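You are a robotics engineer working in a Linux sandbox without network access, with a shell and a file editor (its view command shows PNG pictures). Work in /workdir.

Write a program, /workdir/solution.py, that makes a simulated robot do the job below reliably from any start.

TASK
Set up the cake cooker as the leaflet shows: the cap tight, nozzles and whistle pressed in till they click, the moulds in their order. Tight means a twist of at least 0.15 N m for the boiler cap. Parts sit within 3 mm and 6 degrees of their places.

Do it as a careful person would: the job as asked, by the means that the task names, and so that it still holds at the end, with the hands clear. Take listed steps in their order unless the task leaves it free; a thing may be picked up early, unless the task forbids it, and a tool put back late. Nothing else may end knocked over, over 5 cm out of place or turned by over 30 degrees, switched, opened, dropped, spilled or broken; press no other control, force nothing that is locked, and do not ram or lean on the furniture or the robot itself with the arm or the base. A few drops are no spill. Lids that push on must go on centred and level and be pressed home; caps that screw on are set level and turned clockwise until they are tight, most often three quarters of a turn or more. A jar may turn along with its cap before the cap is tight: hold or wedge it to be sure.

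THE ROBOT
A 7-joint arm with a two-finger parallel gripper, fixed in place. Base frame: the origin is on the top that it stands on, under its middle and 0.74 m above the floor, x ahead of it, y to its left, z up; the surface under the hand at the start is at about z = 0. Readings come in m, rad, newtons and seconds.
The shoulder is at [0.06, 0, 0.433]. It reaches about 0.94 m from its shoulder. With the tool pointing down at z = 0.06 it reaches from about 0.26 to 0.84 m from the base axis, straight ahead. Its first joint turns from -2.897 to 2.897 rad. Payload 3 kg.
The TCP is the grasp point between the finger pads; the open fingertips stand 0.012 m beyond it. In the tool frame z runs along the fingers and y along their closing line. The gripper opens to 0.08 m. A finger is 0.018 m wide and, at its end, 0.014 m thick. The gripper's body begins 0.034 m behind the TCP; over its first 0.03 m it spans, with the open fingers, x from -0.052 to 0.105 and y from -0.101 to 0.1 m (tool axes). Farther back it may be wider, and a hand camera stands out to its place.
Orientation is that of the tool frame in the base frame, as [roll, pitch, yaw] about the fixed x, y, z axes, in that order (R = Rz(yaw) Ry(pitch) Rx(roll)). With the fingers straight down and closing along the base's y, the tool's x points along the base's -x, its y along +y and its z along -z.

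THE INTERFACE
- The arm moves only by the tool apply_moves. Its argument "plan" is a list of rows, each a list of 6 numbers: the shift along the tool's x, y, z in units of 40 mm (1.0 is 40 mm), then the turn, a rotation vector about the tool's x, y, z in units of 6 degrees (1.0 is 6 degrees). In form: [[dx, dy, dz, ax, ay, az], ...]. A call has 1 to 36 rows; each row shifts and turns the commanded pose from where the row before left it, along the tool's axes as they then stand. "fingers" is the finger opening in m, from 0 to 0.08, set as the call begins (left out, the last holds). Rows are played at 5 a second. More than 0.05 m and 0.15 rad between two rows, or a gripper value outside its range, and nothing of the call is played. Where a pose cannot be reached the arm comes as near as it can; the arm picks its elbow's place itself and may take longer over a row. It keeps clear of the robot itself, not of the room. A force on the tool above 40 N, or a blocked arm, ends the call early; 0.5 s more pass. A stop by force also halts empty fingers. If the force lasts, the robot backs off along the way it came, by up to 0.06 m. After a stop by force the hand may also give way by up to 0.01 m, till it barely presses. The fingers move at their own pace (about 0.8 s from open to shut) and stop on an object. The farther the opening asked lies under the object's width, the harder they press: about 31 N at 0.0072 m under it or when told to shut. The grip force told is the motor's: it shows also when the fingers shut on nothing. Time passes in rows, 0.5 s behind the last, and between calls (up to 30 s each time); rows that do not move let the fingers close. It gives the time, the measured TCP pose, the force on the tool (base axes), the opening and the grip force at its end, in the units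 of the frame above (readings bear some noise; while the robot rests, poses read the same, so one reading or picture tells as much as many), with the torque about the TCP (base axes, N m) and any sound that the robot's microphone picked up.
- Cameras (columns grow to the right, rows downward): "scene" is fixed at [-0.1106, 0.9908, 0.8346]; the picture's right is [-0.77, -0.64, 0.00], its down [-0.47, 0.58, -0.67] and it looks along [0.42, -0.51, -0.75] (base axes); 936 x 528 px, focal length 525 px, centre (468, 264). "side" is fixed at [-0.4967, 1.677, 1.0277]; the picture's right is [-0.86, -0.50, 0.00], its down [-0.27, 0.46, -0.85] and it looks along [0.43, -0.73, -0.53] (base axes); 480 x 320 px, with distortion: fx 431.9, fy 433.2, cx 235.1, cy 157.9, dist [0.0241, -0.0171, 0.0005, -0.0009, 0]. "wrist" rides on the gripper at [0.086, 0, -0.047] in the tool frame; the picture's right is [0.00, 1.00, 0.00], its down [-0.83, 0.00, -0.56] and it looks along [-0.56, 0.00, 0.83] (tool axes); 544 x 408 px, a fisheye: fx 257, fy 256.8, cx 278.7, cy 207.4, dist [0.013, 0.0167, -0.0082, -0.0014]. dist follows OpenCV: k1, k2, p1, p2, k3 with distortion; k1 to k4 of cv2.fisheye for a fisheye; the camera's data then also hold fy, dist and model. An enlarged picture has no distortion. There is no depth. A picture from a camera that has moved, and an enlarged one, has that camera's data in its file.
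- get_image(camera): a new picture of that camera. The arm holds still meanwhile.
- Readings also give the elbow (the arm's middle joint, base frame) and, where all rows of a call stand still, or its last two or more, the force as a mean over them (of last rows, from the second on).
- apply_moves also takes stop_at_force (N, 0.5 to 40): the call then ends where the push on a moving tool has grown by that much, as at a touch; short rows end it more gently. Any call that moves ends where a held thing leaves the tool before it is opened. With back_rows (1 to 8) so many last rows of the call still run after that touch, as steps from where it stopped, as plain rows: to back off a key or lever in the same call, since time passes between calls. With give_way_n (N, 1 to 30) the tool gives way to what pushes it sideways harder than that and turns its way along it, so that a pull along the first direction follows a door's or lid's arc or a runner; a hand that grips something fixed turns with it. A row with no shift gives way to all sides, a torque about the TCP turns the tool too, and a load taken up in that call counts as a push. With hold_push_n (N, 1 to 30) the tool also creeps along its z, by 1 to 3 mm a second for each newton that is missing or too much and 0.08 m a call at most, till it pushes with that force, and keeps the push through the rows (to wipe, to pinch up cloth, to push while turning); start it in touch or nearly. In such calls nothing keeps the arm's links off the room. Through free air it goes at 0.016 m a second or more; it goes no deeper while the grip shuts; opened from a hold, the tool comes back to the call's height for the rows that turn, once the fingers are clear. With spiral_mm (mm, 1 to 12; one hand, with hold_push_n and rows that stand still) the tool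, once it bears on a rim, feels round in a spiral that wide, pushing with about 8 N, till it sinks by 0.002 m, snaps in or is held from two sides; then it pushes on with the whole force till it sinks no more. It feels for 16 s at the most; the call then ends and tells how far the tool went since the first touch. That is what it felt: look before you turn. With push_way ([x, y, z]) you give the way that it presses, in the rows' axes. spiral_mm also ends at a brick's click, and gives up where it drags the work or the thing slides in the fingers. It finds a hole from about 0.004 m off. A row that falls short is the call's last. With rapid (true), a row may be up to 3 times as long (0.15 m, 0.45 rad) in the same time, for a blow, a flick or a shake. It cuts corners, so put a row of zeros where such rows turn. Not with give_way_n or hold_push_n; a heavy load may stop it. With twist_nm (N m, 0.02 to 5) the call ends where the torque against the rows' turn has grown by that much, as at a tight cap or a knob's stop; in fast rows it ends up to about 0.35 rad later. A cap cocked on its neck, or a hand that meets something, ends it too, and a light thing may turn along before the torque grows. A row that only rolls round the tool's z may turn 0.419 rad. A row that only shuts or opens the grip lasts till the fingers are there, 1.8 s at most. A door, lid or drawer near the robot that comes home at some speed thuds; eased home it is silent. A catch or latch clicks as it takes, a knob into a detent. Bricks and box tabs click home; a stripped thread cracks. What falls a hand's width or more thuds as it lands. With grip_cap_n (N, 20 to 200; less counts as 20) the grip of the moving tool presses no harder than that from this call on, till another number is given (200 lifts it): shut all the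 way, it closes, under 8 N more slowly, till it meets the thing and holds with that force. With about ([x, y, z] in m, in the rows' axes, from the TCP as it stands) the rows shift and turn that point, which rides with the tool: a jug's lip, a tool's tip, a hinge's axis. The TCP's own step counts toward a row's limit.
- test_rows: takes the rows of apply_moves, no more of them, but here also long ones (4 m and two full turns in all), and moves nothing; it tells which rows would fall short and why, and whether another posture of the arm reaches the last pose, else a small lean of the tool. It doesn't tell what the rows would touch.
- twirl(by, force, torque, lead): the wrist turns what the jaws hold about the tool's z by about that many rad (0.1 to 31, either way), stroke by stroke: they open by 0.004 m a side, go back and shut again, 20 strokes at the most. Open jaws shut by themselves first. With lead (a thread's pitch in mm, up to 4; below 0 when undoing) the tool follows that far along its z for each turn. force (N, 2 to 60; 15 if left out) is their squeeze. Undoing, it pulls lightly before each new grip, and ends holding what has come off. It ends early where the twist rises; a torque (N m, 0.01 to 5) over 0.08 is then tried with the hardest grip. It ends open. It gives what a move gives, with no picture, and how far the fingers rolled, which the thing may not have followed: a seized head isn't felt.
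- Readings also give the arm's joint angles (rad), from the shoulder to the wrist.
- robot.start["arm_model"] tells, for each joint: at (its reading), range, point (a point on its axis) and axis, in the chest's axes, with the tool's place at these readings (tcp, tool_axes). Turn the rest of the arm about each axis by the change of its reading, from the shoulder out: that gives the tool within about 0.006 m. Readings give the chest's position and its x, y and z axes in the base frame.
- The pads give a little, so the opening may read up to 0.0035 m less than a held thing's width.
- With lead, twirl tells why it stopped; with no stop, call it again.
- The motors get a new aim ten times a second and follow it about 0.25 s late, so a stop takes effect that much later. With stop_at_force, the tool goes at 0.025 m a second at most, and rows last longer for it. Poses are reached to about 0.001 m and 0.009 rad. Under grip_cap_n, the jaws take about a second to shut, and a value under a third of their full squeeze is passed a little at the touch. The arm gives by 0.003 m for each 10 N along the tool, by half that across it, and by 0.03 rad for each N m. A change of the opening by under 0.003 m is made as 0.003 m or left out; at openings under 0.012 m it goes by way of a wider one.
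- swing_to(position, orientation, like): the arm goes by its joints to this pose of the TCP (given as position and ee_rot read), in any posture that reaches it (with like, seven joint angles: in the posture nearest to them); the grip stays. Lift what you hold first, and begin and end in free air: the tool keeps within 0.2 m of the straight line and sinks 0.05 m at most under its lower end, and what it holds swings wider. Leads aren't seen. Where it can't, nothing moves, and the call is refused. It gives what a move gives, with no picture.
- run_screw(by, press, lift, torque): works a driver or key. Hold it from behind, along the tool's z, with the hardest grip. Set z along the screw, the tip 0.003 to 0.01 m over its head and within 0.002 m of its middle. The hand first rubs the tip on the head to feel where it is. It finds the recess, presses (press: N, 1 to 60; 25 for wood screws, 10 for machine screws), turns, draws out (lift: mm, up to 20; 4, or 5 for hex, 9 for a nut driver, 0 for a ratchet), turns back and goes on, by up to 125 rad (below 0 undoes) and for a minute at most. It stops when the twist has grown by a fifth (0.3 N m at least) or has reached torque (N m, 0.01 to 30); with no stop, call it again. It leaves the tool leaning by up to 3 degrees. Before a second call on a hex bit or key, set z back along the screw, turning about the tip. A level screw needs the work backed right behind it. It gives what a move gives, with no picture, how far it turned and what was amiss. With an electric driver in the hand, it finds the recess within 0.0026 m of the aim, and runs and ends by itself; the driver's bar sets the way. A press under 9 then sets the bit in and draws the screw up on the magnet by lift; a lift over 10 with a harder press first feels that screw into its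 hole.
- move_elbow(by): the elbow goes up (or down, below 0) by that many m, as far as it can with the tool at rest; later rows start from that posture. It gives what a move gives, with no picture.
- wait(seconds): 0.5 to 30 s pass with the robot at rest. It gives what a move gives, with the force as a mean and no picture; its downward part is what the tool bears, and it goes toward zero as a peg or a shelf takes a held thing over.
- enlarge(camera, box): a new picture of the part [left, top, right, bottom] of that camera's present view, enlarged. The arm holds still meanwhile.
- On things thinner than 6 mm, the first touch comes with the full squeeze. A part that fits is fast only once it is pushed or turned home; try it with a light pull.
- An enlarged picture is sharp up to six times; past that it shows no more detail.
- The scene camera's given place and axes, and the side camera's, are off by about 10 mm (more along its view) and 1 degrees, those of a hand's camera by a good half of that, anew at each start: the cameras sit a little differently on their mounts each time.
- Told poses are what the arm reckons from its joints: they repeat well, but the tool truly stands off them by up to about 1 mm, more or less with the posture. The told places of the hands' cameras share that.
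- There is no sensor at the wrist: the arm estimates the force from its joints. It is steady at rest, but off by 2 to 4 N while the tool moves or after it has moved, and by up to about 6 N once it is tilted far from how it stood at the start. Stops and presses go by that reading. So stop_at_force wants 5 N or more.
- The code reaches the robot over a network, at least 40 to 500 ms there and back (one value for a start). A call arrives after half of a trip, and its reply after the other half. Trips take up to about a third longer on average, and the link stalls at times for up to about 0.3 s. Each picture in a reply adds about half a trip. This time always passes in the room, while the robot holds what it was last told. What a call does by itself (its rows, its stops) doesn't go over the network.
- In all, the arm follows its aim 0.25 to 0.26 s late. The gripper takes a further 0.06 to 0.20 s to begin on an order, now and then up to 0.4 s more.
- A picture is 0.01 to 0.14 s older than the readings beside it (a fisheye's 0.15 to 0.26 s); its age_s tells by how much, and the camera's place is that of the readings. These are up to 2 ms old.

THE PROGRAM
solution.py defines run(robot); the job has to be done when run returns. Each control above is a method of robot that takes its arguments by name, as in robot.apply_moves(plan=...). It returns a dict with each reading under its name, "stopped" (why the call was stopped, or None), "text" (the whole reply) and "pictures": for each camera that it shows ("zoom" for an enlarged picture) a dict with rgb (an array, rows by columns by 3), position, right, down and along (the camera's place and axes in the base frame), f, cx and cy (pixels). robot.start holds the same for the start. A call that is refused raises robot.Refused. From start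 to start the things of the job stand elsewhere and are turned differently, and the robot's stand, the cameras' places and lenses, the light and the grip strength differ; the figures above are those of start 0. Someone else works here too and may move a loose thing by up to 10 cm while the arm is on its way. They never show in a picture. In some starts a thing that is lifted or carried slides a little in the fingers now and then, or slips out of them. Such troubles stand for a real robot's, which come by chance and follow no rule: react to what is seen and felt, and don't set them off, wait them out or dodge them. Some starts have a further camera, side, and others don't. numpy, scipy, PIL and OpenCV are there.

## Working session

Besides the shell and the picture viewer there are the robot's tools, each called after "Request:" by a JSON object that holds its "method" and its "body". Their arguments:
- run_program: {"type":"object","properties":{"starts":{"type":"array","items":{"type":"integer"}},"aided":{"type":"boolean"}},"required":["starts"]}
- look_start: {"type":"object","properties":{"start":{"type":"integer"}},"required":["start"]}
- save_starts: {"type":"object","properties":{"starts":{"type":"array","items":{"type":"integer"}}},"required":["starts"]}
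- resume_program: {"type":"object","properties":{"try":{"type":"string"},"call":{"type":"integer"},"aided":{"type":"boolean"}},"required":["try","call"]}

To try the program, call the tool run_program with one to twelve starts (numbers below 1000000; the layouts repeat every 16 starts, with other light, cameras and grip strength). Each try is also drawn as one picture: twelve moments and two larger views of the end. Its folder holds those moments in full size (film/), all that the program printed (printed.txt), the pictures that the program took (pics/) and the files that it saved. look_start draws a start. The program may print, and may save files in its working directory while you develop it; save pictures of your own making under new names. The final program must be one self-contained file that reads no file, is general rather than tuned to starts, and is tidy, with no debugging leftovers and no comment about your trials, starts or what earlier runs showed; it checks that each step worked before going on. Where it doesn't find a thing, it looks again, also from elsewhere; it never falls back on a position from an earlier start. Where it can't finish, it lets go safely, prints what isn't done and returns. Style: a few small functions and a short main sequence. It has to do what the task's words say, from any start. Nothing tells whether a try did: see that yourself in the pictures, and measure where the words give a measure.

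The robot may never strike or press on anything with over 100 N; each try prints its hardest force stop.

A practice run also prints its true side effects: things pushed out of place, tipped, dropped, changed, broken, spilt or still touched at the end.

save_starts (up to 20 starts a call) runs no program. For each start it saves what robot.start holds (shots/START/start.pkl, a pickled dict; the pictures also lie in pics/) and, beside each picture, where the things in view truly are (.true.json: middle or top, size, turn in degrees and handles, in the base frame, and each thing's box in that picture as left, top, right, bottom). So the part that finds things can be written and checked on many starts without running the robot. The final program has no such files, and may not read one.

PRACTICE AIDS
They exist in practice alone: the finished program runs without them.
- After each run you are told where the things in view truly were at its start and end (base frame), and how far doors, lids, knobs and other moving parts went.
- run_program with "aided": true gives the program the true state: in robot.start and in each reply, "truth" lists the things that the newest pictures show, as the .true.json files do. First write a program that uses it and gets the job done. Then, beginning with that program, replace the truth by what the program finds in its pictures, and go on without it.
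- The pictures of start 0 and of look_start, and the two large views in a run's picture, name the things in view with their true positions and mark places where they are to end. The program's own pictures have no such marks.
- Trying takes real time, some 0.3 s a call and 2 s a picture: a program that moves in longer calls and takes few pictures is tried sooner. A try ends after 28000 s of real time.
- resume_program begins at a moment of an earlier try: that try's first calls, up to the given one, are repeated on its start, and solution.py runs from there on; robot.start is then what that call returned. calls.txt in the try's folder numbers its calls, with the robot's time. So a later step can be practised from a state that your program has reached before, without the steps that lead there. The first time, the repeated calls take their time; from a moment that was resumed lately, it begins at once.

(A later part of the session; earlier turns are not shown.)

View /workdir/dev/m.png

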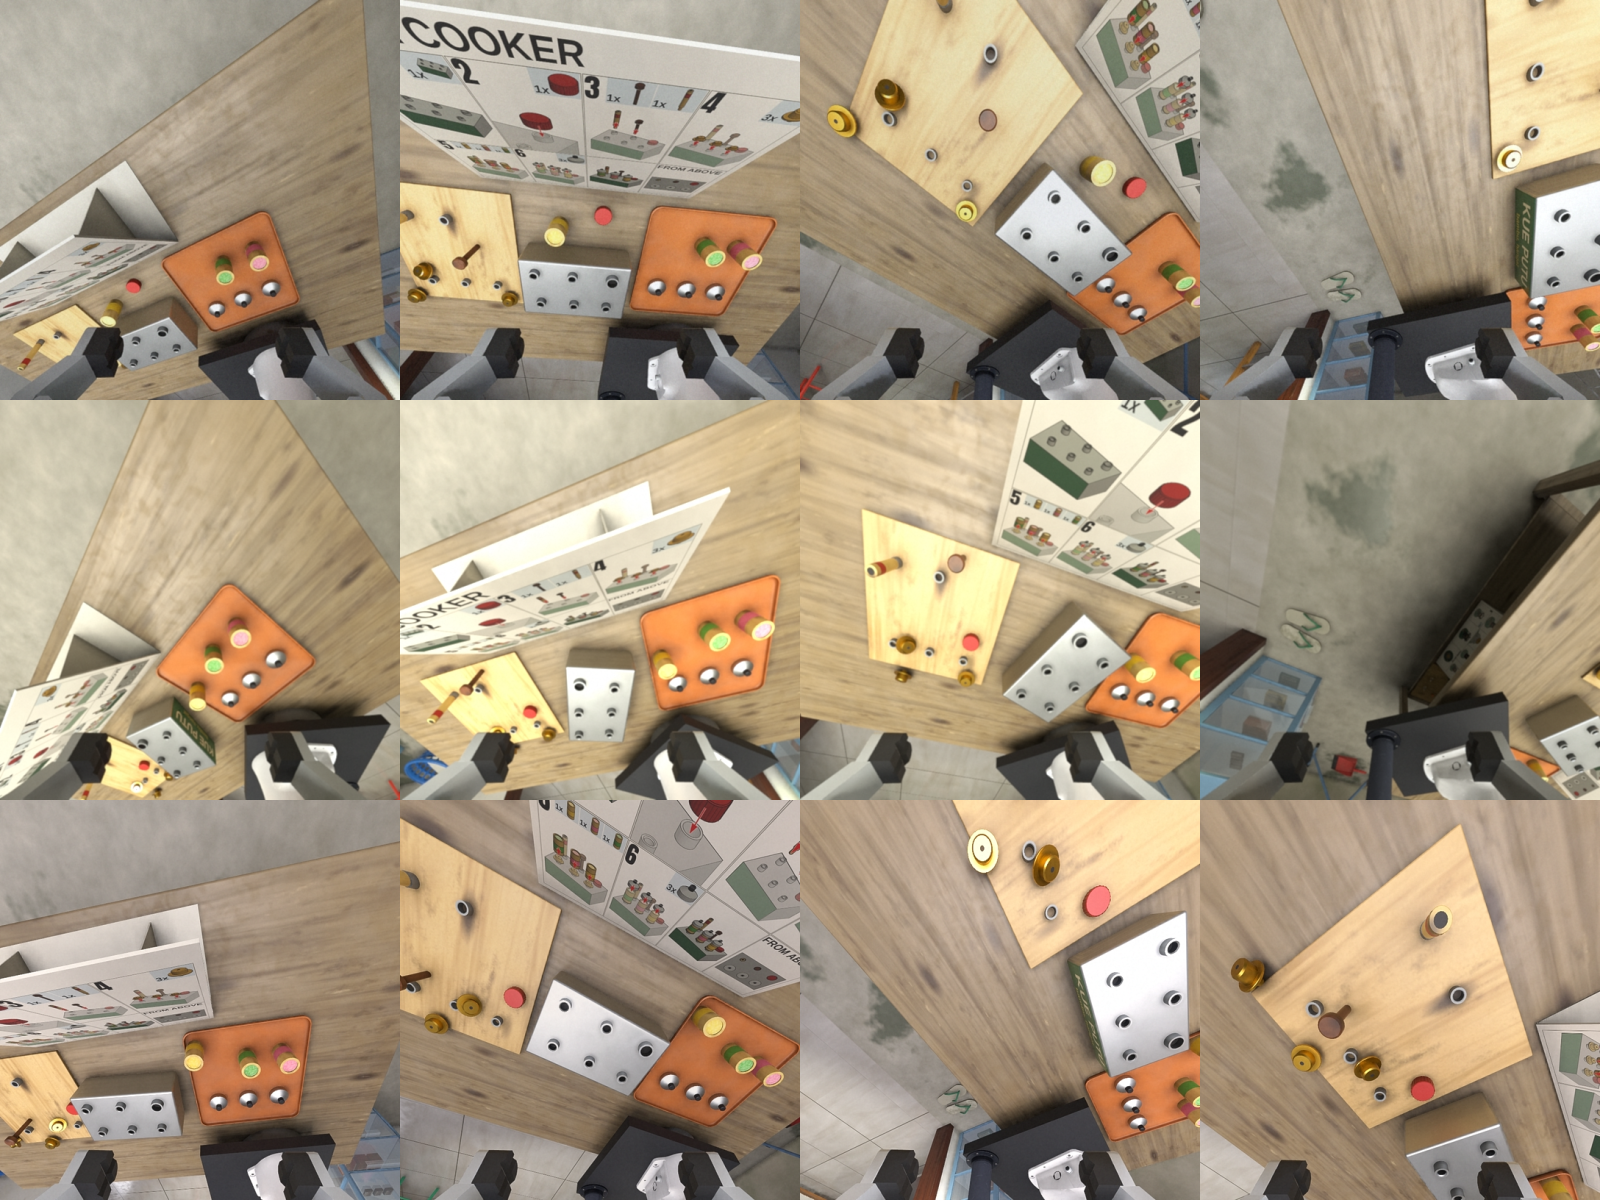

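```bash
cd /workdir && ls && wc -l src/*.py dev/*.py && cat src/a_geometry.py src/b_shapes.py
```

```text
dev
pics
probes
runs
shots
solution.py
src
start0
   247 src/a_geometry.py
   129 src/b_shapes.py
   247 src/c_vision.py
   134 src/d_search.py
   253 src/e_arm.py
   175 src/f_table.py
   195 src/g_task.py
    52 dev/base.py
    56 dev/bundle.py
    13 dev/cal.py
    23 dev/handpic.py
    57 dev/lib.py
    42 dev/log.py
    35 dev/meas.py
    12 dev/mont.py
   269 dev/old_f_task.py
    25 dev/prof.py
    33 dev/prof2.py
    71 dev/survey_probe.py
    22 dev/t1.py
     6 dev/t2.py
    17 dev/t3.py
    17 dev/t4.py
    14 dev/t5.py
    17 dev/t6.py
    13 dev/t7.py
    10 dev/v1.py
     9 dev/v2.py
    14 dev/v3.py
     9 dev/v4.py
     9 dev/v5.py
    34 dev/warp.py
  2259 total
"""Sets up the cake cooker as its leaflet shows.

Every part is a solid of revolution. The hand camera finds the parts by fitting their outlines
to its pictures; a small model of hand, arm and table picks grips that touch nothing else.
Lengths are in metres, but the tables of sizes are in millimetres.
"""
import collections
import contextlib
import functools
import itertools

import cv2
import numpy as np
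from scipy.spatial.transform import Rotation

MM = 0.001
UP = np.array([0.0, 0.0, 1.0])


class Trouble(Exception):
    """A step did not work out."""


class Lost(Trouble):
    """A part is nowhere to be seen."""


# ---------------------------------------------------------------- geometry

def unit(v):
    return v / np.maximum(np.linalg.norm(v, axis=-1, keepdims=True), 1e-12)


def turn(vector):
    return Rotation.from_rotvec(vector).as_matrix()


def heading(yaw):
    return np.stack([np.cos(yaw), np.sin(yaw), np.zeros_like(yaw)], -1)


def angle_between(a, b):
    return np.degrees(np.arccos(np.clip(np.sum(a * b, -1), -1, 1)))


def frame_about(axis, toward):
    """Axes (as columns) with z along axis and x as near to toward as can be."""
    y = unit(np.cross(axis, toward + np.array([1e-7, 2e-7, 3e-7])))
    return np.stack([np.cross(y, axis), y, axis + 0 * y], -1)


class Pose:
    """A place and a set of axes (the columns of R)."""

    def __init__(self, p, R):
        self.p, self.R = np.array(p, float), np.array(R, float)

    def __matmul__(self, other):
        return Pose(self.out(other.p), self.R @ other.R)

    def inverse(self):
        return Pose(-self.p @ self.R, self.R.T)

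    def out(self, points):
        return points @ self.R.T + self.p

    def into(self, points):
        return (points - self.p) @ self.R

    def shifted(self, by):
        return Pose(self.p + by, self.R)

    @property
    def axis(self):
        return self.R[:, 2]


class Box:
    """A block between two corners (mm)."""

    def __init__(self, low, high):
        self.low, self.high = np.minimum(low, high) * MM, np.maximum(low, high) * MM
        self.middle = (self.low + self.high) / 2
        self.reach = np.linalg.norm(self.high - self.middle)

    def distance(self, points):
        d = np.abs(points - self.middle) - (self.high - self.middle)
        return np.linalg.norm(np.maximum(d, 0), axis=-1) + np.minimum(d.max(-1), 0)

    def hides(self, points, eye):
        ray = eye - points + 1e-9
        a, b = (self.low - points) / ray, (self.high - points) / ray
        enter, leave = np.minimum(a, b).max(-1), np.maximum(a, b).min(-1)
        return (leave > np.maximum(enter, MM / np.linalg.norm(ray, axis=-1))) & (enter < 1)

    def skin(self, step):
        """Points spread over the faces."""
        ticks = [np.linspace(a, b, int((b - a) / step) + 2) for a, b in zip(self.low, self.high)]
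        faces = [[t[[0, -1]] if i == across else t for i, t in enumerate(ticks)] for across in range(3)]
        return np.vstack([np.stack(np.meshgrid(*face), -1).reshape(-1, 3) for face in faces])

    def outline(self, eye):
        """Points on the rim of the top face, and the rim's direction there."""
        (x0, y0, _), (x1, y1, z) = self.low, self.high
        corners = np.array([[x0, y0, z], [x1, y0, z], [x1, y1, z], [x0, y1, z]])
        sides = np.roll(corners, -1, 0) - corners
        share = np.linspace(0.06, 0.94, 20)[:, None, None]
        return (corners + share * sides).reshape(-1, 3), np.tile(unit(sides), (20, 1))


class Lathe:
    """A solid of revolution about z, from its (radius, height) profile in mm.

    rings are the circles that show as edges; paint tells the colour of some circles on its skin.
    """
    CELL = 0.25 * MM
    BORDER = 0.06

    def __init__(self, profile, rings, paint=()):
        self.profile, self.rings = np.array(profile) * MM, np.array(rings) * MM
        self.paint = [(r * MM, h * MM, colour) for r, h, colour in paint]
        self.radius, self.height = self.profile.max(0)
        self.middle = UP * self.height / 2
        self.reach = np.hypot(self.radius, self.height / 2)
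        size = (np.array([self.height + 2 * self.BORDER, self.radius + self.BORDER]) / self.CELL)
        solid = np.zeros(size.astype(int), np.uint8)
        corners = np.round((self.profile + [0, self.BORDER]) / self.CELL).astype(np.int32)
        cv2.fillPoly(solid, [corners], 1)
        outside, inside = (cv2.distanceTransform(m, cv2.DIST_L2, 0) for m in (1 - solid, solid))
        self.field = (outside - np.maximum(inside - 1, 0)) * self.CELL

    def distance(self, points):
        row = ((points[..., 2] + self.BORDER) / self.CELL + 0.5).astype(int)
        column = (np.hypot(points[..., 0], points[..., 1]) / self.CELL + 0.5).astype(int)
        return self.field[row.clip(0, self.field.shape[0] - 1), column.clip(0, self.field.shape[1] - 1)]

    def hides(self, points, eye):
        ray = unit(eye - points)
        nearest = np.sum((self.middle - points) * ray, -1, keepdims=True)
        steps = np.maximum(nearest + np.arange(-self.reach, self.reach, MM), 0)
        return (self.distance(points[:, None] + ray[:, None] * steps[..., None]) < -0.2 * MM).any(1)

    def skin(self, step):
        stretches = [np.linspace(a, b, int(np.linalg.norm(b - a) / step) + 2)
                     for a, b in zip(self.profile, self.profile[1:])]
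        return np.vstack([circle(r, h, step)[0] for r, h in np.vstack(stretches)])

    def outline(self, eye):
        """The points on edges and flanks that show from eye, and the edges' directions there."""
        lines = [circle(r, h, 3 * MM) for r, h in self.rings]
        lines += [line for a, b in zip(self.profile, self.profile[1:]) for line in flanks(a, b, eye)]
        points, ways = (np.vstack(column) for column in zip(*lines))
        shown = ~self.hides(points, eye)
        return points[shown], ways[shown]

    def patches(self, eye):
        """The painted points that show from eye, and their colours."""
        circles = [circle(r, h, 8 * MM)[0] for r, h, _ in self.paint]
        colours = np.repeat([colour for _, _, colour in self.paint], [len(c) for c in circles])
        points = np.vstack(circles)
        facing = self.distance(points + 2 * MM * unit(eye - points)) - self.distance(points) > 0.7 * MM
        shown = facing & ~self.hides(points, eye)
        return points[shown], colours[shown]


def circle(radius, height, step):
    around = np.linspace(0, 2 * np.pi, max(8, int(2 * np.pi * radius / step)), endpoint=False)
    return radius * heading(around) + height * UP, heading(around + np.pi / 2)


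def flanks(start, end, eye):
    """The two lines along which a rising stretch of a profile turns away from eye."""
    (r0, h0), (dr, dh) = start, end - start
    if dh < 4 * MM:
        return []
    cosine = (r0 + dr / dh * (eye[2] - h0)) / max(np.hypot(eye[0], eye[1]), 1e-6)
    if abs(cosine) > 0.95:
        return []
    share = np.linspace(0.1, 0.9, max(2, int(dh * np.sqrt(1 - eye[2] ** 2 / (eye @ eye)) / (3 * MM))))[:, None]
    lines = []
    for side in (-1, 1):
        out = heading(np.arctan2(eye[1], eye[0]) + side * np.arccos(cosine))
        way = dr * out + dh * UP
        lines.append((r0 * out + h0 * UP + share * way, np.tile(unit(way), (len(share), 1))))
    return lines


class Thing:
    """A shape at a pose."""

    def __init__(self, kind, shape, pose):
        self.kind, self.shape, self.pose = kind, shape, pose

    def at(self, pose):
        return Thing(self.kind, self.shape, pose)

    @property
    def middle(self):
        return self.pose.out(self.shape.middle)

    @property
    def tilt(self):
        return angle_between(self.pose.axis, UP)

    def distance(self, points):
        return self.shape.distance(self.pose.into(points))

    def skin(self, step):
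        return self.pose.out(self.shape.skin(step))

    def hides(self, points, eye):
        ray = unit(eye - points)
        near = np.linalg.norm(np.cross(self.middle - points, ray), axis=-1) < self.shape.reach
        if near.any():
            near[near] = self.shape.hides(self.pose.into(points[near]), self.pose.into(eye))
        return near

    def outline(self, eye):
        points, ways = self.shape.outline(self.pose.into(eye))
        return self.pose.out(points), ways @ self.pose.R.T


class Group:
    """Things that make one rigid shape; paint is a list of (points in mm, colour)."""

    def __init__(self, members, paint=()):
        self.members, self.paint = list(members), paint
        self.middle = self.members[0].middle
        self.reach = max(np.linalg.norm(m.middle - self.middle) + m.shape.reach for m in self.members)

    def distance(self, points):
        return np.min([m.distance(points) for m in self.members], 0)

    def skin(self, step):
        return np.vstack([m.skin(step) for m in self.members])

    def hides(self, points, eye):
        return np.any([m.hides(points, eye) for m in self.members], 0)

    def outline(self, eye):
        points, ways = (np.vstack(column) for column in zip(*(m.outline(eye) for m in self.members)))
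        shown = ~self.hides(points + MM * unit(eye - points), eye)
        return points[shown], ways[shown]

    def patches(self, eye):
        return (np.vstack([points for points, _ in self.paint]) * MM,
                np.repeat([colour for _, colour in self.paint], [len(points) for points, _ in self.paint]))


# ---------------------------------------------------------------- what the things look like

RED, GREEN, PINK, YELLOW, BRASS, WOOD, BROWN, DARK, GREY, ORANGE, PINE = (1 << bit for bit in range(11))
TINTED = RED | GREEN | PINK | YELLOW | BRASS | WOOD | BROWN | ORANGE | PINE


def mould(colour, band):
    return Lathe([(0, 18), (15, 18), (15, 0), (20, 0), (20, 68), (15, 68), (15, 66), (0, 66)],
                 [(19.9, 0), (20.2, 16), (20.2, 42), (19.9, 68), (15, 68)],
                 [(4, 66, colour), (10, 66, colour), (20.3, 22, band), (20.3, 36, band), (20, 55, WOOD)])


def socket(outer, inner, chamfer, height, floor):
    mouth = [(inner + chamfer, height), (inner, height - chamfer)][:2 if chamfer else 1]
    return Lathe([(0, 0), (outer, 0), (outer, height), *mouth, (inner, floor), (0, floor)],
                 [(outer, 0), (outer, height), *mouth])


SHAPES = {
    "cap": Lathe([(0, 15), (15.5, 15), (15.5, 0), (18.8, 0), (18.8, 17), (17.6, 18), (0, 18)],
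                 [(15.5, 0), (18.8, 0), (18.8, 17), (17.6, 18)],
                 [(6, 18, RED), (13, 18, RED), (18.8, 9, RED | BROWN), (8, 15, RED | BROWN)]),
    "pusher": Lathe([(0, 0), (4.5, 0), (5.5, 1), (5.5, 70), (11, 70), (13, 72), (13, 82), (11, 84), (0, 84)],
                    [(5.5, 0.5), (12.9, 72), (12.9, 82), (11, 84)],
                    [(5.5, h, BROWN) for h in (10, 25, 40, 55)] + [(13, 77, BROWN), (6, 84, BROWN)]),
    "whistle": Lathe([(0, 0), (5, 0), (6, 1), (6, 18), (9, 18), (9, 100), (0, 100)],
                     [(9, 18), (9.3, 70), (9.3, 88), (9, 100), (5.5, 100.3)],
                     [(9.3, 76, RED), (9.3, 79, RED), (9.3, 82, RED), (9, 45, WOOD), (2, 100.3, DARK | GREY)]),
    "nozzle": Lathe([(0, 0), (5, 0), (6, 1), (6, 12), (21.7, 12), (21.7, 15), (14.1, 15), (14.1, 28),
                     (12.1, 30), (0, 30)],
                    [(6, 1), (21.7, 12), (21.7, 15), (14.1, 15), (14.1, 28), (12.1, 30), (3, 30.3)],
                    [(18, 15, BRASS), (14.1, 22, BRASS), (8, 30, BRASS), (14, 12, BRASS)]),
    "lid": Lathe([(0, 13), (22, 13), (22, 0), (23.8, 0), (23.8, 14), (7.5, 24), (7.5, 35.5), (6, 37), (0, 37)],
                 [(23.8, 0), (23.8, 14), (7.5, 24), (7.5, 35.5)],
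                 [(19, 17, GREY), (12, 21.3, GREY), (7.5, 30, DARK), (3, 37, DARK | GREY), (10, 13, GREY | DARK)]),
    "green mould": mould(GREEN, GREEN),
    "pink mould": mould(PINK, PINK),
    "yellow mould": mould(YELLOW, YELLOW | BRASS),
}

# For each part: its telling colour, where on its axis that shows (standing, toppled),
# and the tilts (degrees) at which the part can come to rest, the likelier ones first.
MARKS = {
    "cap": (RED, 16, 9, [(0,), (180, 90)]),
    "whistle": (RED, 79, 79, [(0,), (90,)]),
    "pusher": (BROWN, 80, 77, [(0,), (84, 180)]),
    "nozzle": (BRASS, 20, 16, [(0, 35), (120, 180)]),
    "green mould": (GREEN, 66, 29, [(0,), (90, 180)]),
    "pink mould": (PINK, 66, 29, [(0,), (90, 180)]),
    "yellow mould": (YELLOW, 66, 29, [(0,), (90, 180)]),
    "lid": (GREY | DARK, 20, 16, [(0,), (90, 128)]),
}

# For each part: its width between the fingers, and how far down its axis the fingertips may go.
HOLDS = {"cap": (36.8, 3), "whistle": (18, 72), "pusher": (26, 66), "nozzle": (28.2, 16.5), "lid": (15, 25.5),
         "green mould": (40, 44), "pink mould": (40, 44), "yellow mould": (40, 44)}


def member(shape, x=0, y=0, z=0, R=np.eye(3)):
    return Thing("member", shape, Pose(np.array([x, y, z]) * MM, R))


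def spread(xs, ys, z):
    return np.array([(x, y, z) for x in xs for y in ys], float)


def around(x, y, z):
    """Points just outside a rectangle."""
    return np.vstack([spread([-x, x], [-0.6 * y, 0, 0.6 * y], z), spread([-0.6 * x, 0, 0.6 * x], [-y, y], z)])


# The boiler's x runs from left to right as the leaflet shows it, its y to the back.
BOILER_TOP, SOCKET_TOP = 85, 99
NECK, PUSHER_SOCKET, WHISTLE_SOCKET = (80, 44), (-5, 46), (-85, 46)
NOZZLE_SOCKETS = [(-75, -32), (0, -32), (75, -32)]
BOILER = Group([member(Box((-116.7, -71.6, 0), (116.7, 71.6, BOILER_TOP - 1.3))),
                member(socket(13.9, 10.6, 0, 14, 1), *NECK, BOILER_TOP)]
               + [member(socket(11, 6.4, 1.5, 14, 1), *at, BOILER_TOP)
                  for at in [PUSHER_SOCKET, WHISTLE_SOCKET, *NOZZLE_SOCKETS]],
               [(spread([-105, -40, 40, 105], [-60, 5, 62], BOILER_TOP), GREY),
                (around(140, 95, BOILER_TOP), TINTED)])

BOARD = Group([member(Box((-140, -150, 0), (140, 150, 9)))]
              + [member(socket(9.7, 6.5, 1, 16, 0), *at, 9)
                 for at in [(-80, -85), (0, -85), (80, -85), (0, 85), (-80, 85)]],
              [(spread([-120, -40, 40, 120], [-130, 0, 130], 9), PINE), (around(160, 170, 9), ~PINE)])

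TRAY = Group([member(Box((-139, -149, 0), (139, 149, 4)))],
             [(spread([-120, -40, 40, 120], [-130, 0, 130], 4), ORANGE), (around(160, 170, 4), ~ORANGE)])

# The leaflet's face leans back from its foot; on the face, x runs to the right and y upwards.
FACE = Pose([0, 0, 0.002], turn([np.radians(62), 0, 0]))
LEAFLET = Group([Thing("member", Box((-210, 0, -3), (210, 300, 0)), FACE),
                 member(Box((-210, 30, 0), (210, 193, 3))), member(Box((-100, 110, 0), (100, 150, 200)))],
                [(FACE.out(spread([-195, -104, 0, 104, 195], [18, 130, 285], 0) * MM) / MM, GREY),
                 (spread([-190, -95, 0, 95, 190], [-20], 0), TINTED),
                 (spread([-235, 235], [10, 50], 0), TINTED)])

FURNISHINGS = {"boiler": BOILER, "leaflet": LEAFLET, "board": BOARD, "tray": TRAY}

ROBOT_STAND = member(Box((-195, -150, 0), (160, 222, 100)))

# The leaflet's steps. Each part has its place on the boiler, the height to which its foot is lowered (mm),
# how far it slides down to there, and how it is fastened.
Step = collections.namedtuple("Step", "kind place height depth fastening")
STEPS = [Step("cap", NECK, 93, 6, "thread"),
         Step("whistle", WHISTLE_SOCKET, 85, 14, "click"),
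         Step("pusher", PUSHER_SOCKET, 85, 14, None),
         *(Step("nozzle", place, 87, 12, "click") for place in NOZZLE_SOCKETS),
         *(Step(f"{colour} mould", place, 102, 15, None)
           for colour, place in zip(("green", "pink", "yellow"), NOZZLE_SOCKETS)),
         *(Step("lid", place, 157, 13, None) for place in NOZZLE_SOCKETS)]
THREAD_PITCH, THREAD_LENGTH, TIGHT_TWIST = 3 * MM, 6 * MM, 0.27


HAND_BODY = Box((-21, -103, -34), (21, 103, -70))
HAND = [HAND_BODY, Box((-30, -103, -70), (30, 103, -125)), Box((-53, -18, -44), (-26, 18, -83)),
        member(Box((-14, -17, -14), (14, 17, 14)), 96, 0, -71, turn([0, -0.6, 0])),
        member(Box((-32, -8, -6), (32, 8, 6)), 58, 0, -86, turn([0, -0.42, 0])),
        Box((-46, -90, -108), (46, 90, -160)), Box((-48, -48, -160), (48, 48, -280))]


@functools.cache
def finger_boxes(opening_mm):
    half, steps = opening_mm / 2, [(12, -8, 9, 14), (-8, -20, 10, 21), (-20, -34, 10.5, 26)]
    return [Box((-wide, side * half, z0), (wide, side * (half + thick), z1))
            for side in (-1, 1) for z0, z1, wide, thick in steps]
```

```bash
cd /workdir && cat src/c_vision.py src/d_search.py
```

```text
# ---------------------------------------------------------------- pictures

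CAMERA = Pose([0.0855, 0, -0.0467], np.array([[0, 1, 0], [-0.8267, 0, -0.5626], [-0.5626, 0, 0.8267]]).T)


class Lens:
    """What is learnt about a camera: how it sits off its told place, and its colour cast."""

    def __init__(self):
        self.offset, self.gains = Pose(np.zeros(3), np.eye(3)), np.ones(3, np.float32)

    def balance(self, views):
        """Takes the least warm of the bright pixels for grey."""
        pixels = np.vstack([view.picture["rgb"][::4, ::4].reshape(-1, 3) for view in views]).astype(float)
        pixels = pixels[(pixels.min(1) > 60) & (pixels.max(1) < 250)]
        coolness = pixels[:, 2] / pixels[:, 0]
        low, high = np.percentile(coolness, [85, 97])
        grey = pixels[(coolness >= low) & (coolness <= high)].mean(0)
        self.gains = (grey.mean() / grey).astype(np.float32)


class View:
    """A picture without distortion, with its camera and the gripper's opening (None: no hand in view)."""

    def __init__(self, picture, lens, opening=None):
        self.picture, self.lens, self.opening = picture, lens, opening
        axes = np.array([picture[name] for name in ("right", "down", "along")]).T
        self.told = Pose(picture["position"], Rotation.from_matrix(axes).as_matrix())
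        self.f, self.centre = picture["f"], np.array([picture["cx"], picture["cy"]]) - 0.5
        self.size = np.array(picture["rgb"].shape[1::-1])
        self.smooth = cv2.GaussianBlur(picture["rgb"].astype(np.float32), (0, 0), 0.8)
        self.slants = functools.cache(self.slants)

    @property
    def pose(self):
        return self.told @ self.lens.offset

    @property
    def eye(self):
        return self.pose.p

    def project(self, points):
        q = self.pose.into(points)
        return self.f * q[..., :2] / np.maximum(q[..., 2:], 1e-3) + self.centre

    def rays(self, pixels):
        flat = (pixels - self.centre) / self.f
        return unit(np.concatenate([flat, np.ones_like(flat[..., :1])], -1)) @ self.pose.R.T

    def pixels_per_mm(self, point):
        return self.f * MM / max(self.pose.into(point)[2], 0.02)

    def inside(self, pixels):
        return ((pixels > 3) & (pixels < self.size - 4)).all(-1)

    def shows(self, points, others=()):
        """Which points are in the picture and behind neither the hand nor one of the others."""
        shown = self.inside(self.project(points))
        if self.opening is not None:
            tool = self.told @ CAMERA.inverse()
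            for box in [HAND_BODY, *finger_boxes(round(self.opening / MM))]:
                shown &= ~box.hides(tool.into(points), tool.into(self.eye))
        for other in others:
            shown &= ~other.hides(points, self.eye)
        return shown

    def colours(self):
        """For each pixel, the bits of the colour names that it may go by."""
        hue, sat, value = cv2.split(cv2.cvtColor(self.smooth * self.lens.gains / 255, cv2.COLOR_RGB2HSV))
        hue = np.where(hue > 270, hue - 360, hue)
        light = value / np.percentile(value, 70)
        glare = (value > 0.9) & (hue > 35) & (hue < 75) & (sat > 0.1)
        rules = {RED: (hue > -10) & (hue < 15) & (sat > 0.38),
                 GREEN: (hue > 66) & (hue < 160) & (sat > 0.15),
                 PINK: (hue > -50) & (hue < 2) & (sat > 0.12),
                 YELLOW: (hue > 39) & (hue < 68) & (sat > 0.42) | glare & (hue > 46),
                 BRASS: (hue > 33) & (hue < 68) & (sat > 0.55) | glare & (hue > 43),
                 WOOD: (hue > 20) & (hue < 52) & (sat > 0.2),
                 BROWN: (hue > 0) & ((hue < 34) & (sat > 0.45) & (light < 0.75) | (hue < 24) & (sat > 0.2) & (light < 1)),
                 DARK: (light < 0.5) & ((sat < 0.55) | (light < 0.25)),
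                 GREY: (sat < 0.2) & (light > 0.3),
                 ORANGE: (hue > 10) & (hue < 30) & (sat > 0.45),
                 PINE: (hue > 30) & (hue < 52) & (sat > 0.36)}
        return sum(mask.astype(np.int16) * np.int16(bit) for bit, mask in rules.items())

    def slants(self, blur):
        """The direction of edges, as cosine and sine of twice its angle; zero where there is no edge."""
        gx, gy = (cv2.Sobel(self.smooth, cv2.CV_32F, *order, scale=1 / 8) for order in ((1, 0), (0, 1)))
        xx, yy, xy = ((a * b).sum(-1) for a, b in ((gx, gx), (gy, gy), (gx, gy)))
        slant = np.dstack([yy - xx, -2 * xy]) / (xx + yy + 36)[..., None]
        return cv2.GaussianBlur(slant, (0, 0), blur) * np.float32(blur ** 0.5)


def sample(image, pixels, how=cv2.INTER_LINEAR):
    """The image's values at an array of pixels; zero outside."""
    flat = pixels.reshape(-1, 2).astype(np.float32)
    padded = np.pad(flat, ((0, 1024 - len(flat) % 1024), (0, 0))).reshape(-1, 1024, 2)
    values = cv2.remap(image, padded, None, how).reshape(-1, *image.shape[2:])
    return values[:len(flat)].reshape(pixels.shape[:-1] + image.shape[2:])


def edge_agreement(view, pixels, ways, blur):
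    """How well the picture's edges run along the given ways at the given pixels."""
    cosine, sine = np.moveaxis(sample(view.slants(blur), pixels), -1, 0)
    x, y = ways[..., 0], ways[..., 1]
    return (cosine * (x * x - y * y) + sine * 2 * x * y) / (x * x + y * y + 1e-12)


def is_among(bits, colours):
    """Whether pixels have one of the colours; ~colours asks that they have none of them."""
    return np.where(colours > 0, bits & colours > 0, bits & ~colours == 0)


def has_colour(view, pixels, colours):
    return is_among(sample(view.colours, pixels, cv2.INTER_NEAREST), colours)


# ---------------------------------------------------------------- fitting a model to pictures

def ticks(reach, step):
    return np.arange(-round(reach / step), round(reach / step) + 1) * step


def square_grid(reach, step):
    return np.stack(np.meshgrid(ticks(reach, step), ticks(reach, step)), -1).reshape(-1, 2)


def sketch(thing, view, others):
    """The outline that shows in view: its points, their pixels, its directions there, and the share shown."""
    points, ways = thing.outline(view.eye)
    shown = view.shows(points, others)
    pixels = view.project(points[shown])
    return points[shown], pixels, unit(view.project(points[shown] + 1e-4 * ways[shown]) - pixels), shown.mean()


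def best_shift(view, pixels, ways, reach):
    """The shifts (pixels) that slide, turn and stretch a whole outline onto the picture's edges."""
    blur, every = (1 if reach < 6 else 2 if reach < 12 else 4 if reach < 36 else 8), len(pixels) // 150 + 1
    spokes = pixels - pixels.mean(0)
    radius = np.linalg.norm(spokes, axis=1).mean()
    warps = np.array([(spin * spokes[:, ::-1] * [1, -1] + stretch * spokes) / radius
                      for spin in ticks(min(reach / 2, 0.08 * radius), blur)
                      for stretch in ticks(min(reach / 4, 0.04 * radius), blur)])
    slides = square_grid(reach, blur)
    trials = (pixels + warps)[:, None, ::every] + slides[:, None]
    score = edge_agreement(view, trials, ways[::every], blur).mean(-1) - 0.03 * np.sum((slides / reach) ** 2, 1)
    warp, slide = np.unravel_index(np.argmax(score), score.shape)
    return warps[warp] + slides[slide]


def match_edges(view, pixels, ways, reach):
    """Looks across each model edge for the picture's edge: its offset in pixels and its weight."""
    steps = np.arange(-np.ceil(reach) - 1.5, np.ceil(reach) + 1.6, 0.5)
    line = pixels[:, None] + (ways[:, ::-1] * [1, -1])[:, None] * steps[:, None]
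    shades = sum(sample(view.smooth, line + shift * ways[:, None]) for shift in (-1, 0, 1)) / 3
    slope, steps = np.linalg.norm(shades[:, 2:] - shades[:, :-2], axis=-1), steps[2:-2]
    before, here, after = slope[:, :-2], slope[:, 1:-1], slope[:, 2:]
    aligned = edge_agreement(view, line[:, 2:-2], ways[:, None], 0.5) > 0.08
    strength = np.where((here >= before) & (here > after) & aligned, here / (here + 12), 0)
    best = np.argmax(strength * np.exp(-(steps / reach) ** 2), 1)
    a, b, c, weight = (np.take_along_axis(v, best[:, None], 1)[:, 0] for v in (before, here, after, strength))
    return np.where(weight > 0, steps[best] + 0.25 * (a - c) / np.minimum(a - 2 * b + c, -1e-6), 0), weight


def edge_equations(thing, view, others, reach_mm):
    """Linear equations, in mm, for the shift and the turn about its middle that bring thing onto the picture."""
    points, pixels, ways, share = sketch(thing, view, others)
    if share < 0.25 and len(points) < 80:
        return np.zeros((0, 6)), np.zeros(0)
    scale, normals, shift = view.pixels_per_mm(thing.middle), ways[:, ::-1] * [1, -1], np.zeros(2)
    if reach_mm > 3:
        shift, reach_mm = best_shift(view, pixels, ways, reach_mm * scale), 1.5 + reach_mm / 5
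    reach = np.clip(reach_mm * scale, 1.5, 30)
    offset, weight = match_edges(view, pixels + shift, ways, reach)
    slope = np.stack([np.sum((view.project(points + 1e-5 * e) - pixels) * normals, -1) for e in np.eye(3)], -1) * 100
    rows = np.hstack([slope, np.cross((points - thing.middle) / MM, slope)])
    weight = weight / (1 + (2.5 * offset / reach) ** 2) / max(1.0, 0.15 * scale)
    return rows * weight[:, None], (offset + np.sum(normals * shift, 1)) * weight


def nudged(thing, step):
    spin = turn(step[3:])
    return thing.at(Pose(thing.middle + spin @ (thing.pose.p - thing.middle) + step[:3] * MM, spin @ thing.pose.R))


FREE = (20, 20, 20, 0.5, 0.5, 0.5)
RESTING = (20, 20, 5, 0.3, 0.3, 0.5)
LEVEL = (20, 20, 5, 1e-5, 1e-5, 0.5)
HELD = (3, 3, 3, 0.1, 0.1, 0.5)
TRACKED = (10, 10, 1, 1e-5, 1e-5, 0.1)
ON_TABLE = (20, 20, 1e-3, 1e-5, 1e-5, 0.5)


def fit(thing, views, others=(), slack=FREE, reaches=(6, 3, 2, 1.5, 1, 0.7, 0.7)):
    """Moves thing till its outline lies on the pictures' edges; slack is how far (mm, rad) it may be off."""
    prior, moved = np.diag(1 / np.array(slack, float)), np.zeros(6)
    for reach in reaches:
        rows, offsets = zip(*(edge_equations(thing, view, others, reach) for view in views), (prior, -prior @ moved))
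        step = np.linalg.lstsq(np.vstack(rows), np.concatenate(offsets), rcond=None)[0]
        thing, moved = nudged(thing, step), moved + step
    return thing


def likeness(thing, view, others=()):
    """How well a picture bears thing out (0 to 1), and the share of thing that it can show."""
    _, pixels, ways, share = sketch(thing, view, others)
    if len(pixels) < 12:
        return 0.0, 0.0
    near = max(1.0, 0.4 * view.pixels_per_mm(thing.middle))
    offset, weight = match_edges(view, pixels, ways, 1.5 * near)
    spots, colours = thing.shape.patches(thing.pose.into(view.eye))
    spots = thing.pose.out(spots)
    seen = view.shows(spots, others)
    painted = (has_colour(view, view.project(spots[seen]), colours[seen]).sum() + 0.5) / (seen.sum() + 1)
    return np.mean(np.minimum(2.5 * weight, 1) * (np.abs(offset) < near)) * (0.3 + 0.7 * painted), share


def belief(thing, views, others=()):
    """The likeness over all the pictures that show thing."""
    scores, shares = np.array([likeness(thing, view, others) for view in views]).T
    weights = shares ** 2
    return scores @ weights / (weights.sum() + 0.05)


def calibrate(things, views, reaches):
    """Finds how the hand camera sits on its mount, from things that it saw from several sides."""
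    lens = views[0].lens
    mount_prior = np.diag(1 / np.array([5, 5, 12, 0.012, 0.012, 0.012]))
    thing_prior = np.diag(1 / np.array([20, 20, 0.03, 1e-5, 1e-5, 0.5]))
    count = len(things) + 1
    for reach in reaches:
        blocks = [np.kron(np.eye(count)[i], thing_prior if i else mount_prior) for i in range(count)]
        offsets = [-mount_prior @ np.r_[lens.offset.p / MM, Rotation.from_matrix(lens.offset.R).as_rotvec()]]
        offsets += [thing_prior[:, 2] * -thing.pose.p[2] / MM for thing in things]
        for (i, thing), view in itertools.product(enumerate(things, 1), views):
            rows, offset = edge_equations(thing, view, [t for t in things if t is not thing], reach)
            about_eye = rows[:, 3:] + np.cross((thing.middle - view.eye) / MM, rows[:, :3])
            by_mount = -np.hstack([rows[:, :3] @ view.pose.R, about_eye @ view.pose.R])
            blocks.append(np.kron(np.eye(count)[0], by_mount) + np.kron(np.eye(count)[i], rows))
            offsets.append(offset)
        step = np.linalg.lstsq(np.vstack(blocks), np.concatenate(offsets), rcond=None)[0].reshape(-1, 6)
        lens.offset = lens.offset @ Pose(step[0, :3] * MM, turn(step[0, 3:]))
        things = [nudged(thing, s) for thing, s in zip(things, step[1:])]
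    return things


# ---------------------------------------------------------------- searching the table

MAP_CORNER, MAP_SIZE = np.array([-0.3, -1.0]), np.array([1.4, 2.0])


def votes(views, height, colours, cell, ignored=()):
    """A map of a level plane: 1 where all pictures show one of the colours, -1 where none does."""
    shape = tuple((MAP_SIZE / cell).astype(int))
    total, count = np.zeros(shape[::-1], np.float32), np.full(shape[::-1], 0.5, np.float32)
    for view in views:
        camera = np.array([[view.f, 0, view.centre[0]], [0, view.f, view.centre[1]], [0, 0, 1]]) @ view.pose.R.T
        plane = np.column_stack([[cell, 0, 0], [0, cell, 0], np.r_[MAP_CORNER, height] - view.eye])
        vote = np.where(is_among(view.colours, colours), np.float32(1), np.float32(-1))
        for points in ignored:
            if view.pose.into(points)[:, 2].min() > 0.03:
                cv2.fillConvexPoly(vote, cv2.convexHull(view.project(points).astype(np.int32)), -0.3)
        vote = cv2.warpPerspective(vote, camera @ plane, shape, flags=cv2.WARP_INVERSE_MAP | cv2.INTER_NEAREST)
        total += vote
        count += vote != 0
    return total / count


def peaks(score, cell, count):
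    """The places of the highest peaks of a map, with their heights."""
    rows, columns = np.nonzero(score >= cv2.dilate(score, np.ones((11, 11))))
    best = np.argsort(-score[rows, columns])[:count]
    return [(score[r, c], np.r_[MAP_CORNER + cell * np.array([c, r]), 0]) for r, c in zip(rows[best], columns[best])]


def find_furnishing(kind, views, others=()):
    """Finds one of the large things that stand on the table by its colours, then by its outline."""
    shape, cell = FURNISHINGS[kind], 8 * MM
    spots, colours = shape.patches(None)
    vote = functools.cache(lambda z, c: cv2.GaussianBlur(votes(views, z, c, cell), (0, 0), 1))
    guesses = []
    for yaw in np.radians(np.arange(0, 360, 5)):
        score = 0
        for (x, y, z), colour in zip(spots @ turn(yaw * UP).T, colours):
            layer = vote(round(z, 3), colour)
            score = score + cv2.warpAffine(layer, np.array([[1, 0, -x / cell], [0, 1, -y / cell]]), layer.shape[::-1])
        guesses += [(height, Pose(place, turn(yaw * UP))) for height, place in peaks(score, cell, 2)]
    poses = []
    for _, pose in sorted(guesses, key=lambda guess: -guess[0]):
        if all(np.linalg.norm(pose.p - p.p) > 0.04 or angle_between(pose.R[:, 0], p.R[:, 0]) > 20 for p in poses):
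            poses.append(pose)
    fitted = [fit(Thing(kind, shape, pose), views, others, ON_TABLE, (20, 10, 5, 3, 2)) for pose in poses[:5]]
    return max(fitted, key=lambda thing: belief(thing, views, others))


def floor_under(point, things):
    """The height of the table, board, tray or boiler under a point."""
    slabs = [(thing.pose.into(point), thing.shape.members[0].shape) for thing in things
             if thing.kind in ("boiler", "board", "tray")]
    return max([0.0] + [slab.high[2] for local, slab in slabs if (np.abs(local[:2]) < slab.high[:2]).all()])


def resting(kind, place, tilt, yaw):
    """A part that rests at a tilt, with its telling colour over place."""
    shape, axes = SHAPES[kind], turn(yaw * UP) @ turn([0, np.radians(tilt), 0])
    mark = axes[:, 2] * MARKS[kind][2 if tilt else 1] * MM
    depth = (shape.profile @ [-np.sin(np.radians(tilt)), np.cos(np.radians(tilt))]).min()
    return Thing(kind, shape, Pose(place - [mark[0], mark[1], depth], axes))


def spots_of_colour(kind, tilt, views, known, count):
    """Places on the table, or on the boiler, over which the pictures show a blot of the part's colour."""
    colour, cell = MARKS[kind][0], 3 * MM
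    size, height = SHAPES[kind].radius / cell, resting(kind, np.zeros(3), tilt, 0).pose.out(
        UP * MARKS[kind][2 if tilt else 1] * MM)[2]
    ignored, spots = [thing.skin(0.01) for thing in known if thing.kind in SHAPES], []
    for level in (5 * MM, BOILER_TOP * MM):
        layer = votes(views, level + height, colour, cell, ignored)
        blot = cv2.GaussianBlur(layer, (0, 0), 0.5 * size) - cv2.GaussianBlur(layer, (0, 0), 1.5 * size)
        for score, place in peaks(blot, cell, 60):
            place[2] = floor_under(place, known)
            free = all(thing.distance(place + height * UP) > 2 * MM for thing in known)
            if free and abs(place[2] - level) < 0.02 and place[:2] @ place[:2] < 1:
                spots.append((score, place))
    return [place for _, place in sorted(spots, key=lambda spot: -spot[0])[:count]]


def slide_onto_edges(thing, views, others):
    """Slides thing over the table to where its outline agrees best with the pictures; gives that agreement too."""
    shifts = np.pad(square_grid(12 * MM, 2 * MM), ((0, 0), (0, 1)))
    total, count = np.zeros(len(shifts)), 20
    for view in views:
        _, pixels, ways, _ = sketch(thing, view, others)
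        slides = view.project(thing.middle + shifts) - view.project(thing.middle)
        blur = 1 if view.pixels_per_mm(thing.middle) < 1 else 2
        total += edge_agreement(view, pixels + slides[:, None], ways, blur).sum(1)
        count += len(pixels)
    return total.max() / count, thing.at(thing.pose.shifted(shifts[np.argmax(total)]))


def part_at(kind, place, tilt, views, known):
    """The best fit of a part that rests at about this place and tilt, and the belief in it."""
    views = [view for view in views if view.shows(place[None] + 0.02 * UP)[0]]
    views = sorted(views, key=lambda view: np.linalg.norm(view.eye - place))[:4]
    others = [thing for thing in known if thing.kind not in ("board", "tray")]
    steps = 1 if tilt % 180 == 0 else int(SHAPES[kind].reach / (2 * MM)) + 2
    guesses = [slide_onto_edges(resting(kind, place, tilt, yaw), views[:3], others)
               for yaw in np.linspace(0, 2 * np.pi, steps, endpoint=False)]
    fitted = [fit(thing, views, others, RESTING if steps > 1 else LEVEL, (3, 3, 2, 1.5, 1))
              for score, thing in sorted(guesses, key=lambda guess: -guess[0])[:2] if score > 0.1]
    return [(belief(thing, views, others), thing) for thing in fitted]


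def overlap(a, b):
    return min(a.distance(b.skin(6 * MM)).min(), b.distance(a.skin(6 * MM)).min()) < -3 * MM or (
        np.linalg.norm(a.middle - b.middle) < 12 * MM)


def lacking(wanted, parts):
    return list((collections.Counter(wanted) - collections.Counter(part.kind for part in parts)).elements())


def find_parts(wanted, views, known):
    """Finds loose parts of the wanted kinds (a list, with repeats) that aren't among the known things."""
    candidates, found = [], []
    for stages, sure in (([0], 0.6), ([0, 1], 0.45)):
        missing = lacking(wanted, found)
        for kind, stage in itertools.product(dict.fromkeys(missing), stages):
            for tilt in MARKS[kind][3][stage]:
                for place in spots_of_colour(kind, tilt, views, known + found, missing.count(kind) + 4):
                    candidates += [(score - 0.05 * stage, part) for score, part in part_at(kind, place, tilt, views, known + found)]
        found = []
        for score, part in sorted(candidates, key=lambda candidate: -candidate[0]):
            if score > sure and part.kind in lacking(wanted, found) and not any(overlap(part, other) for other in found):
                found.append(part)
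                part.score = score
    find_parts.candidates = candidates
    return found
```

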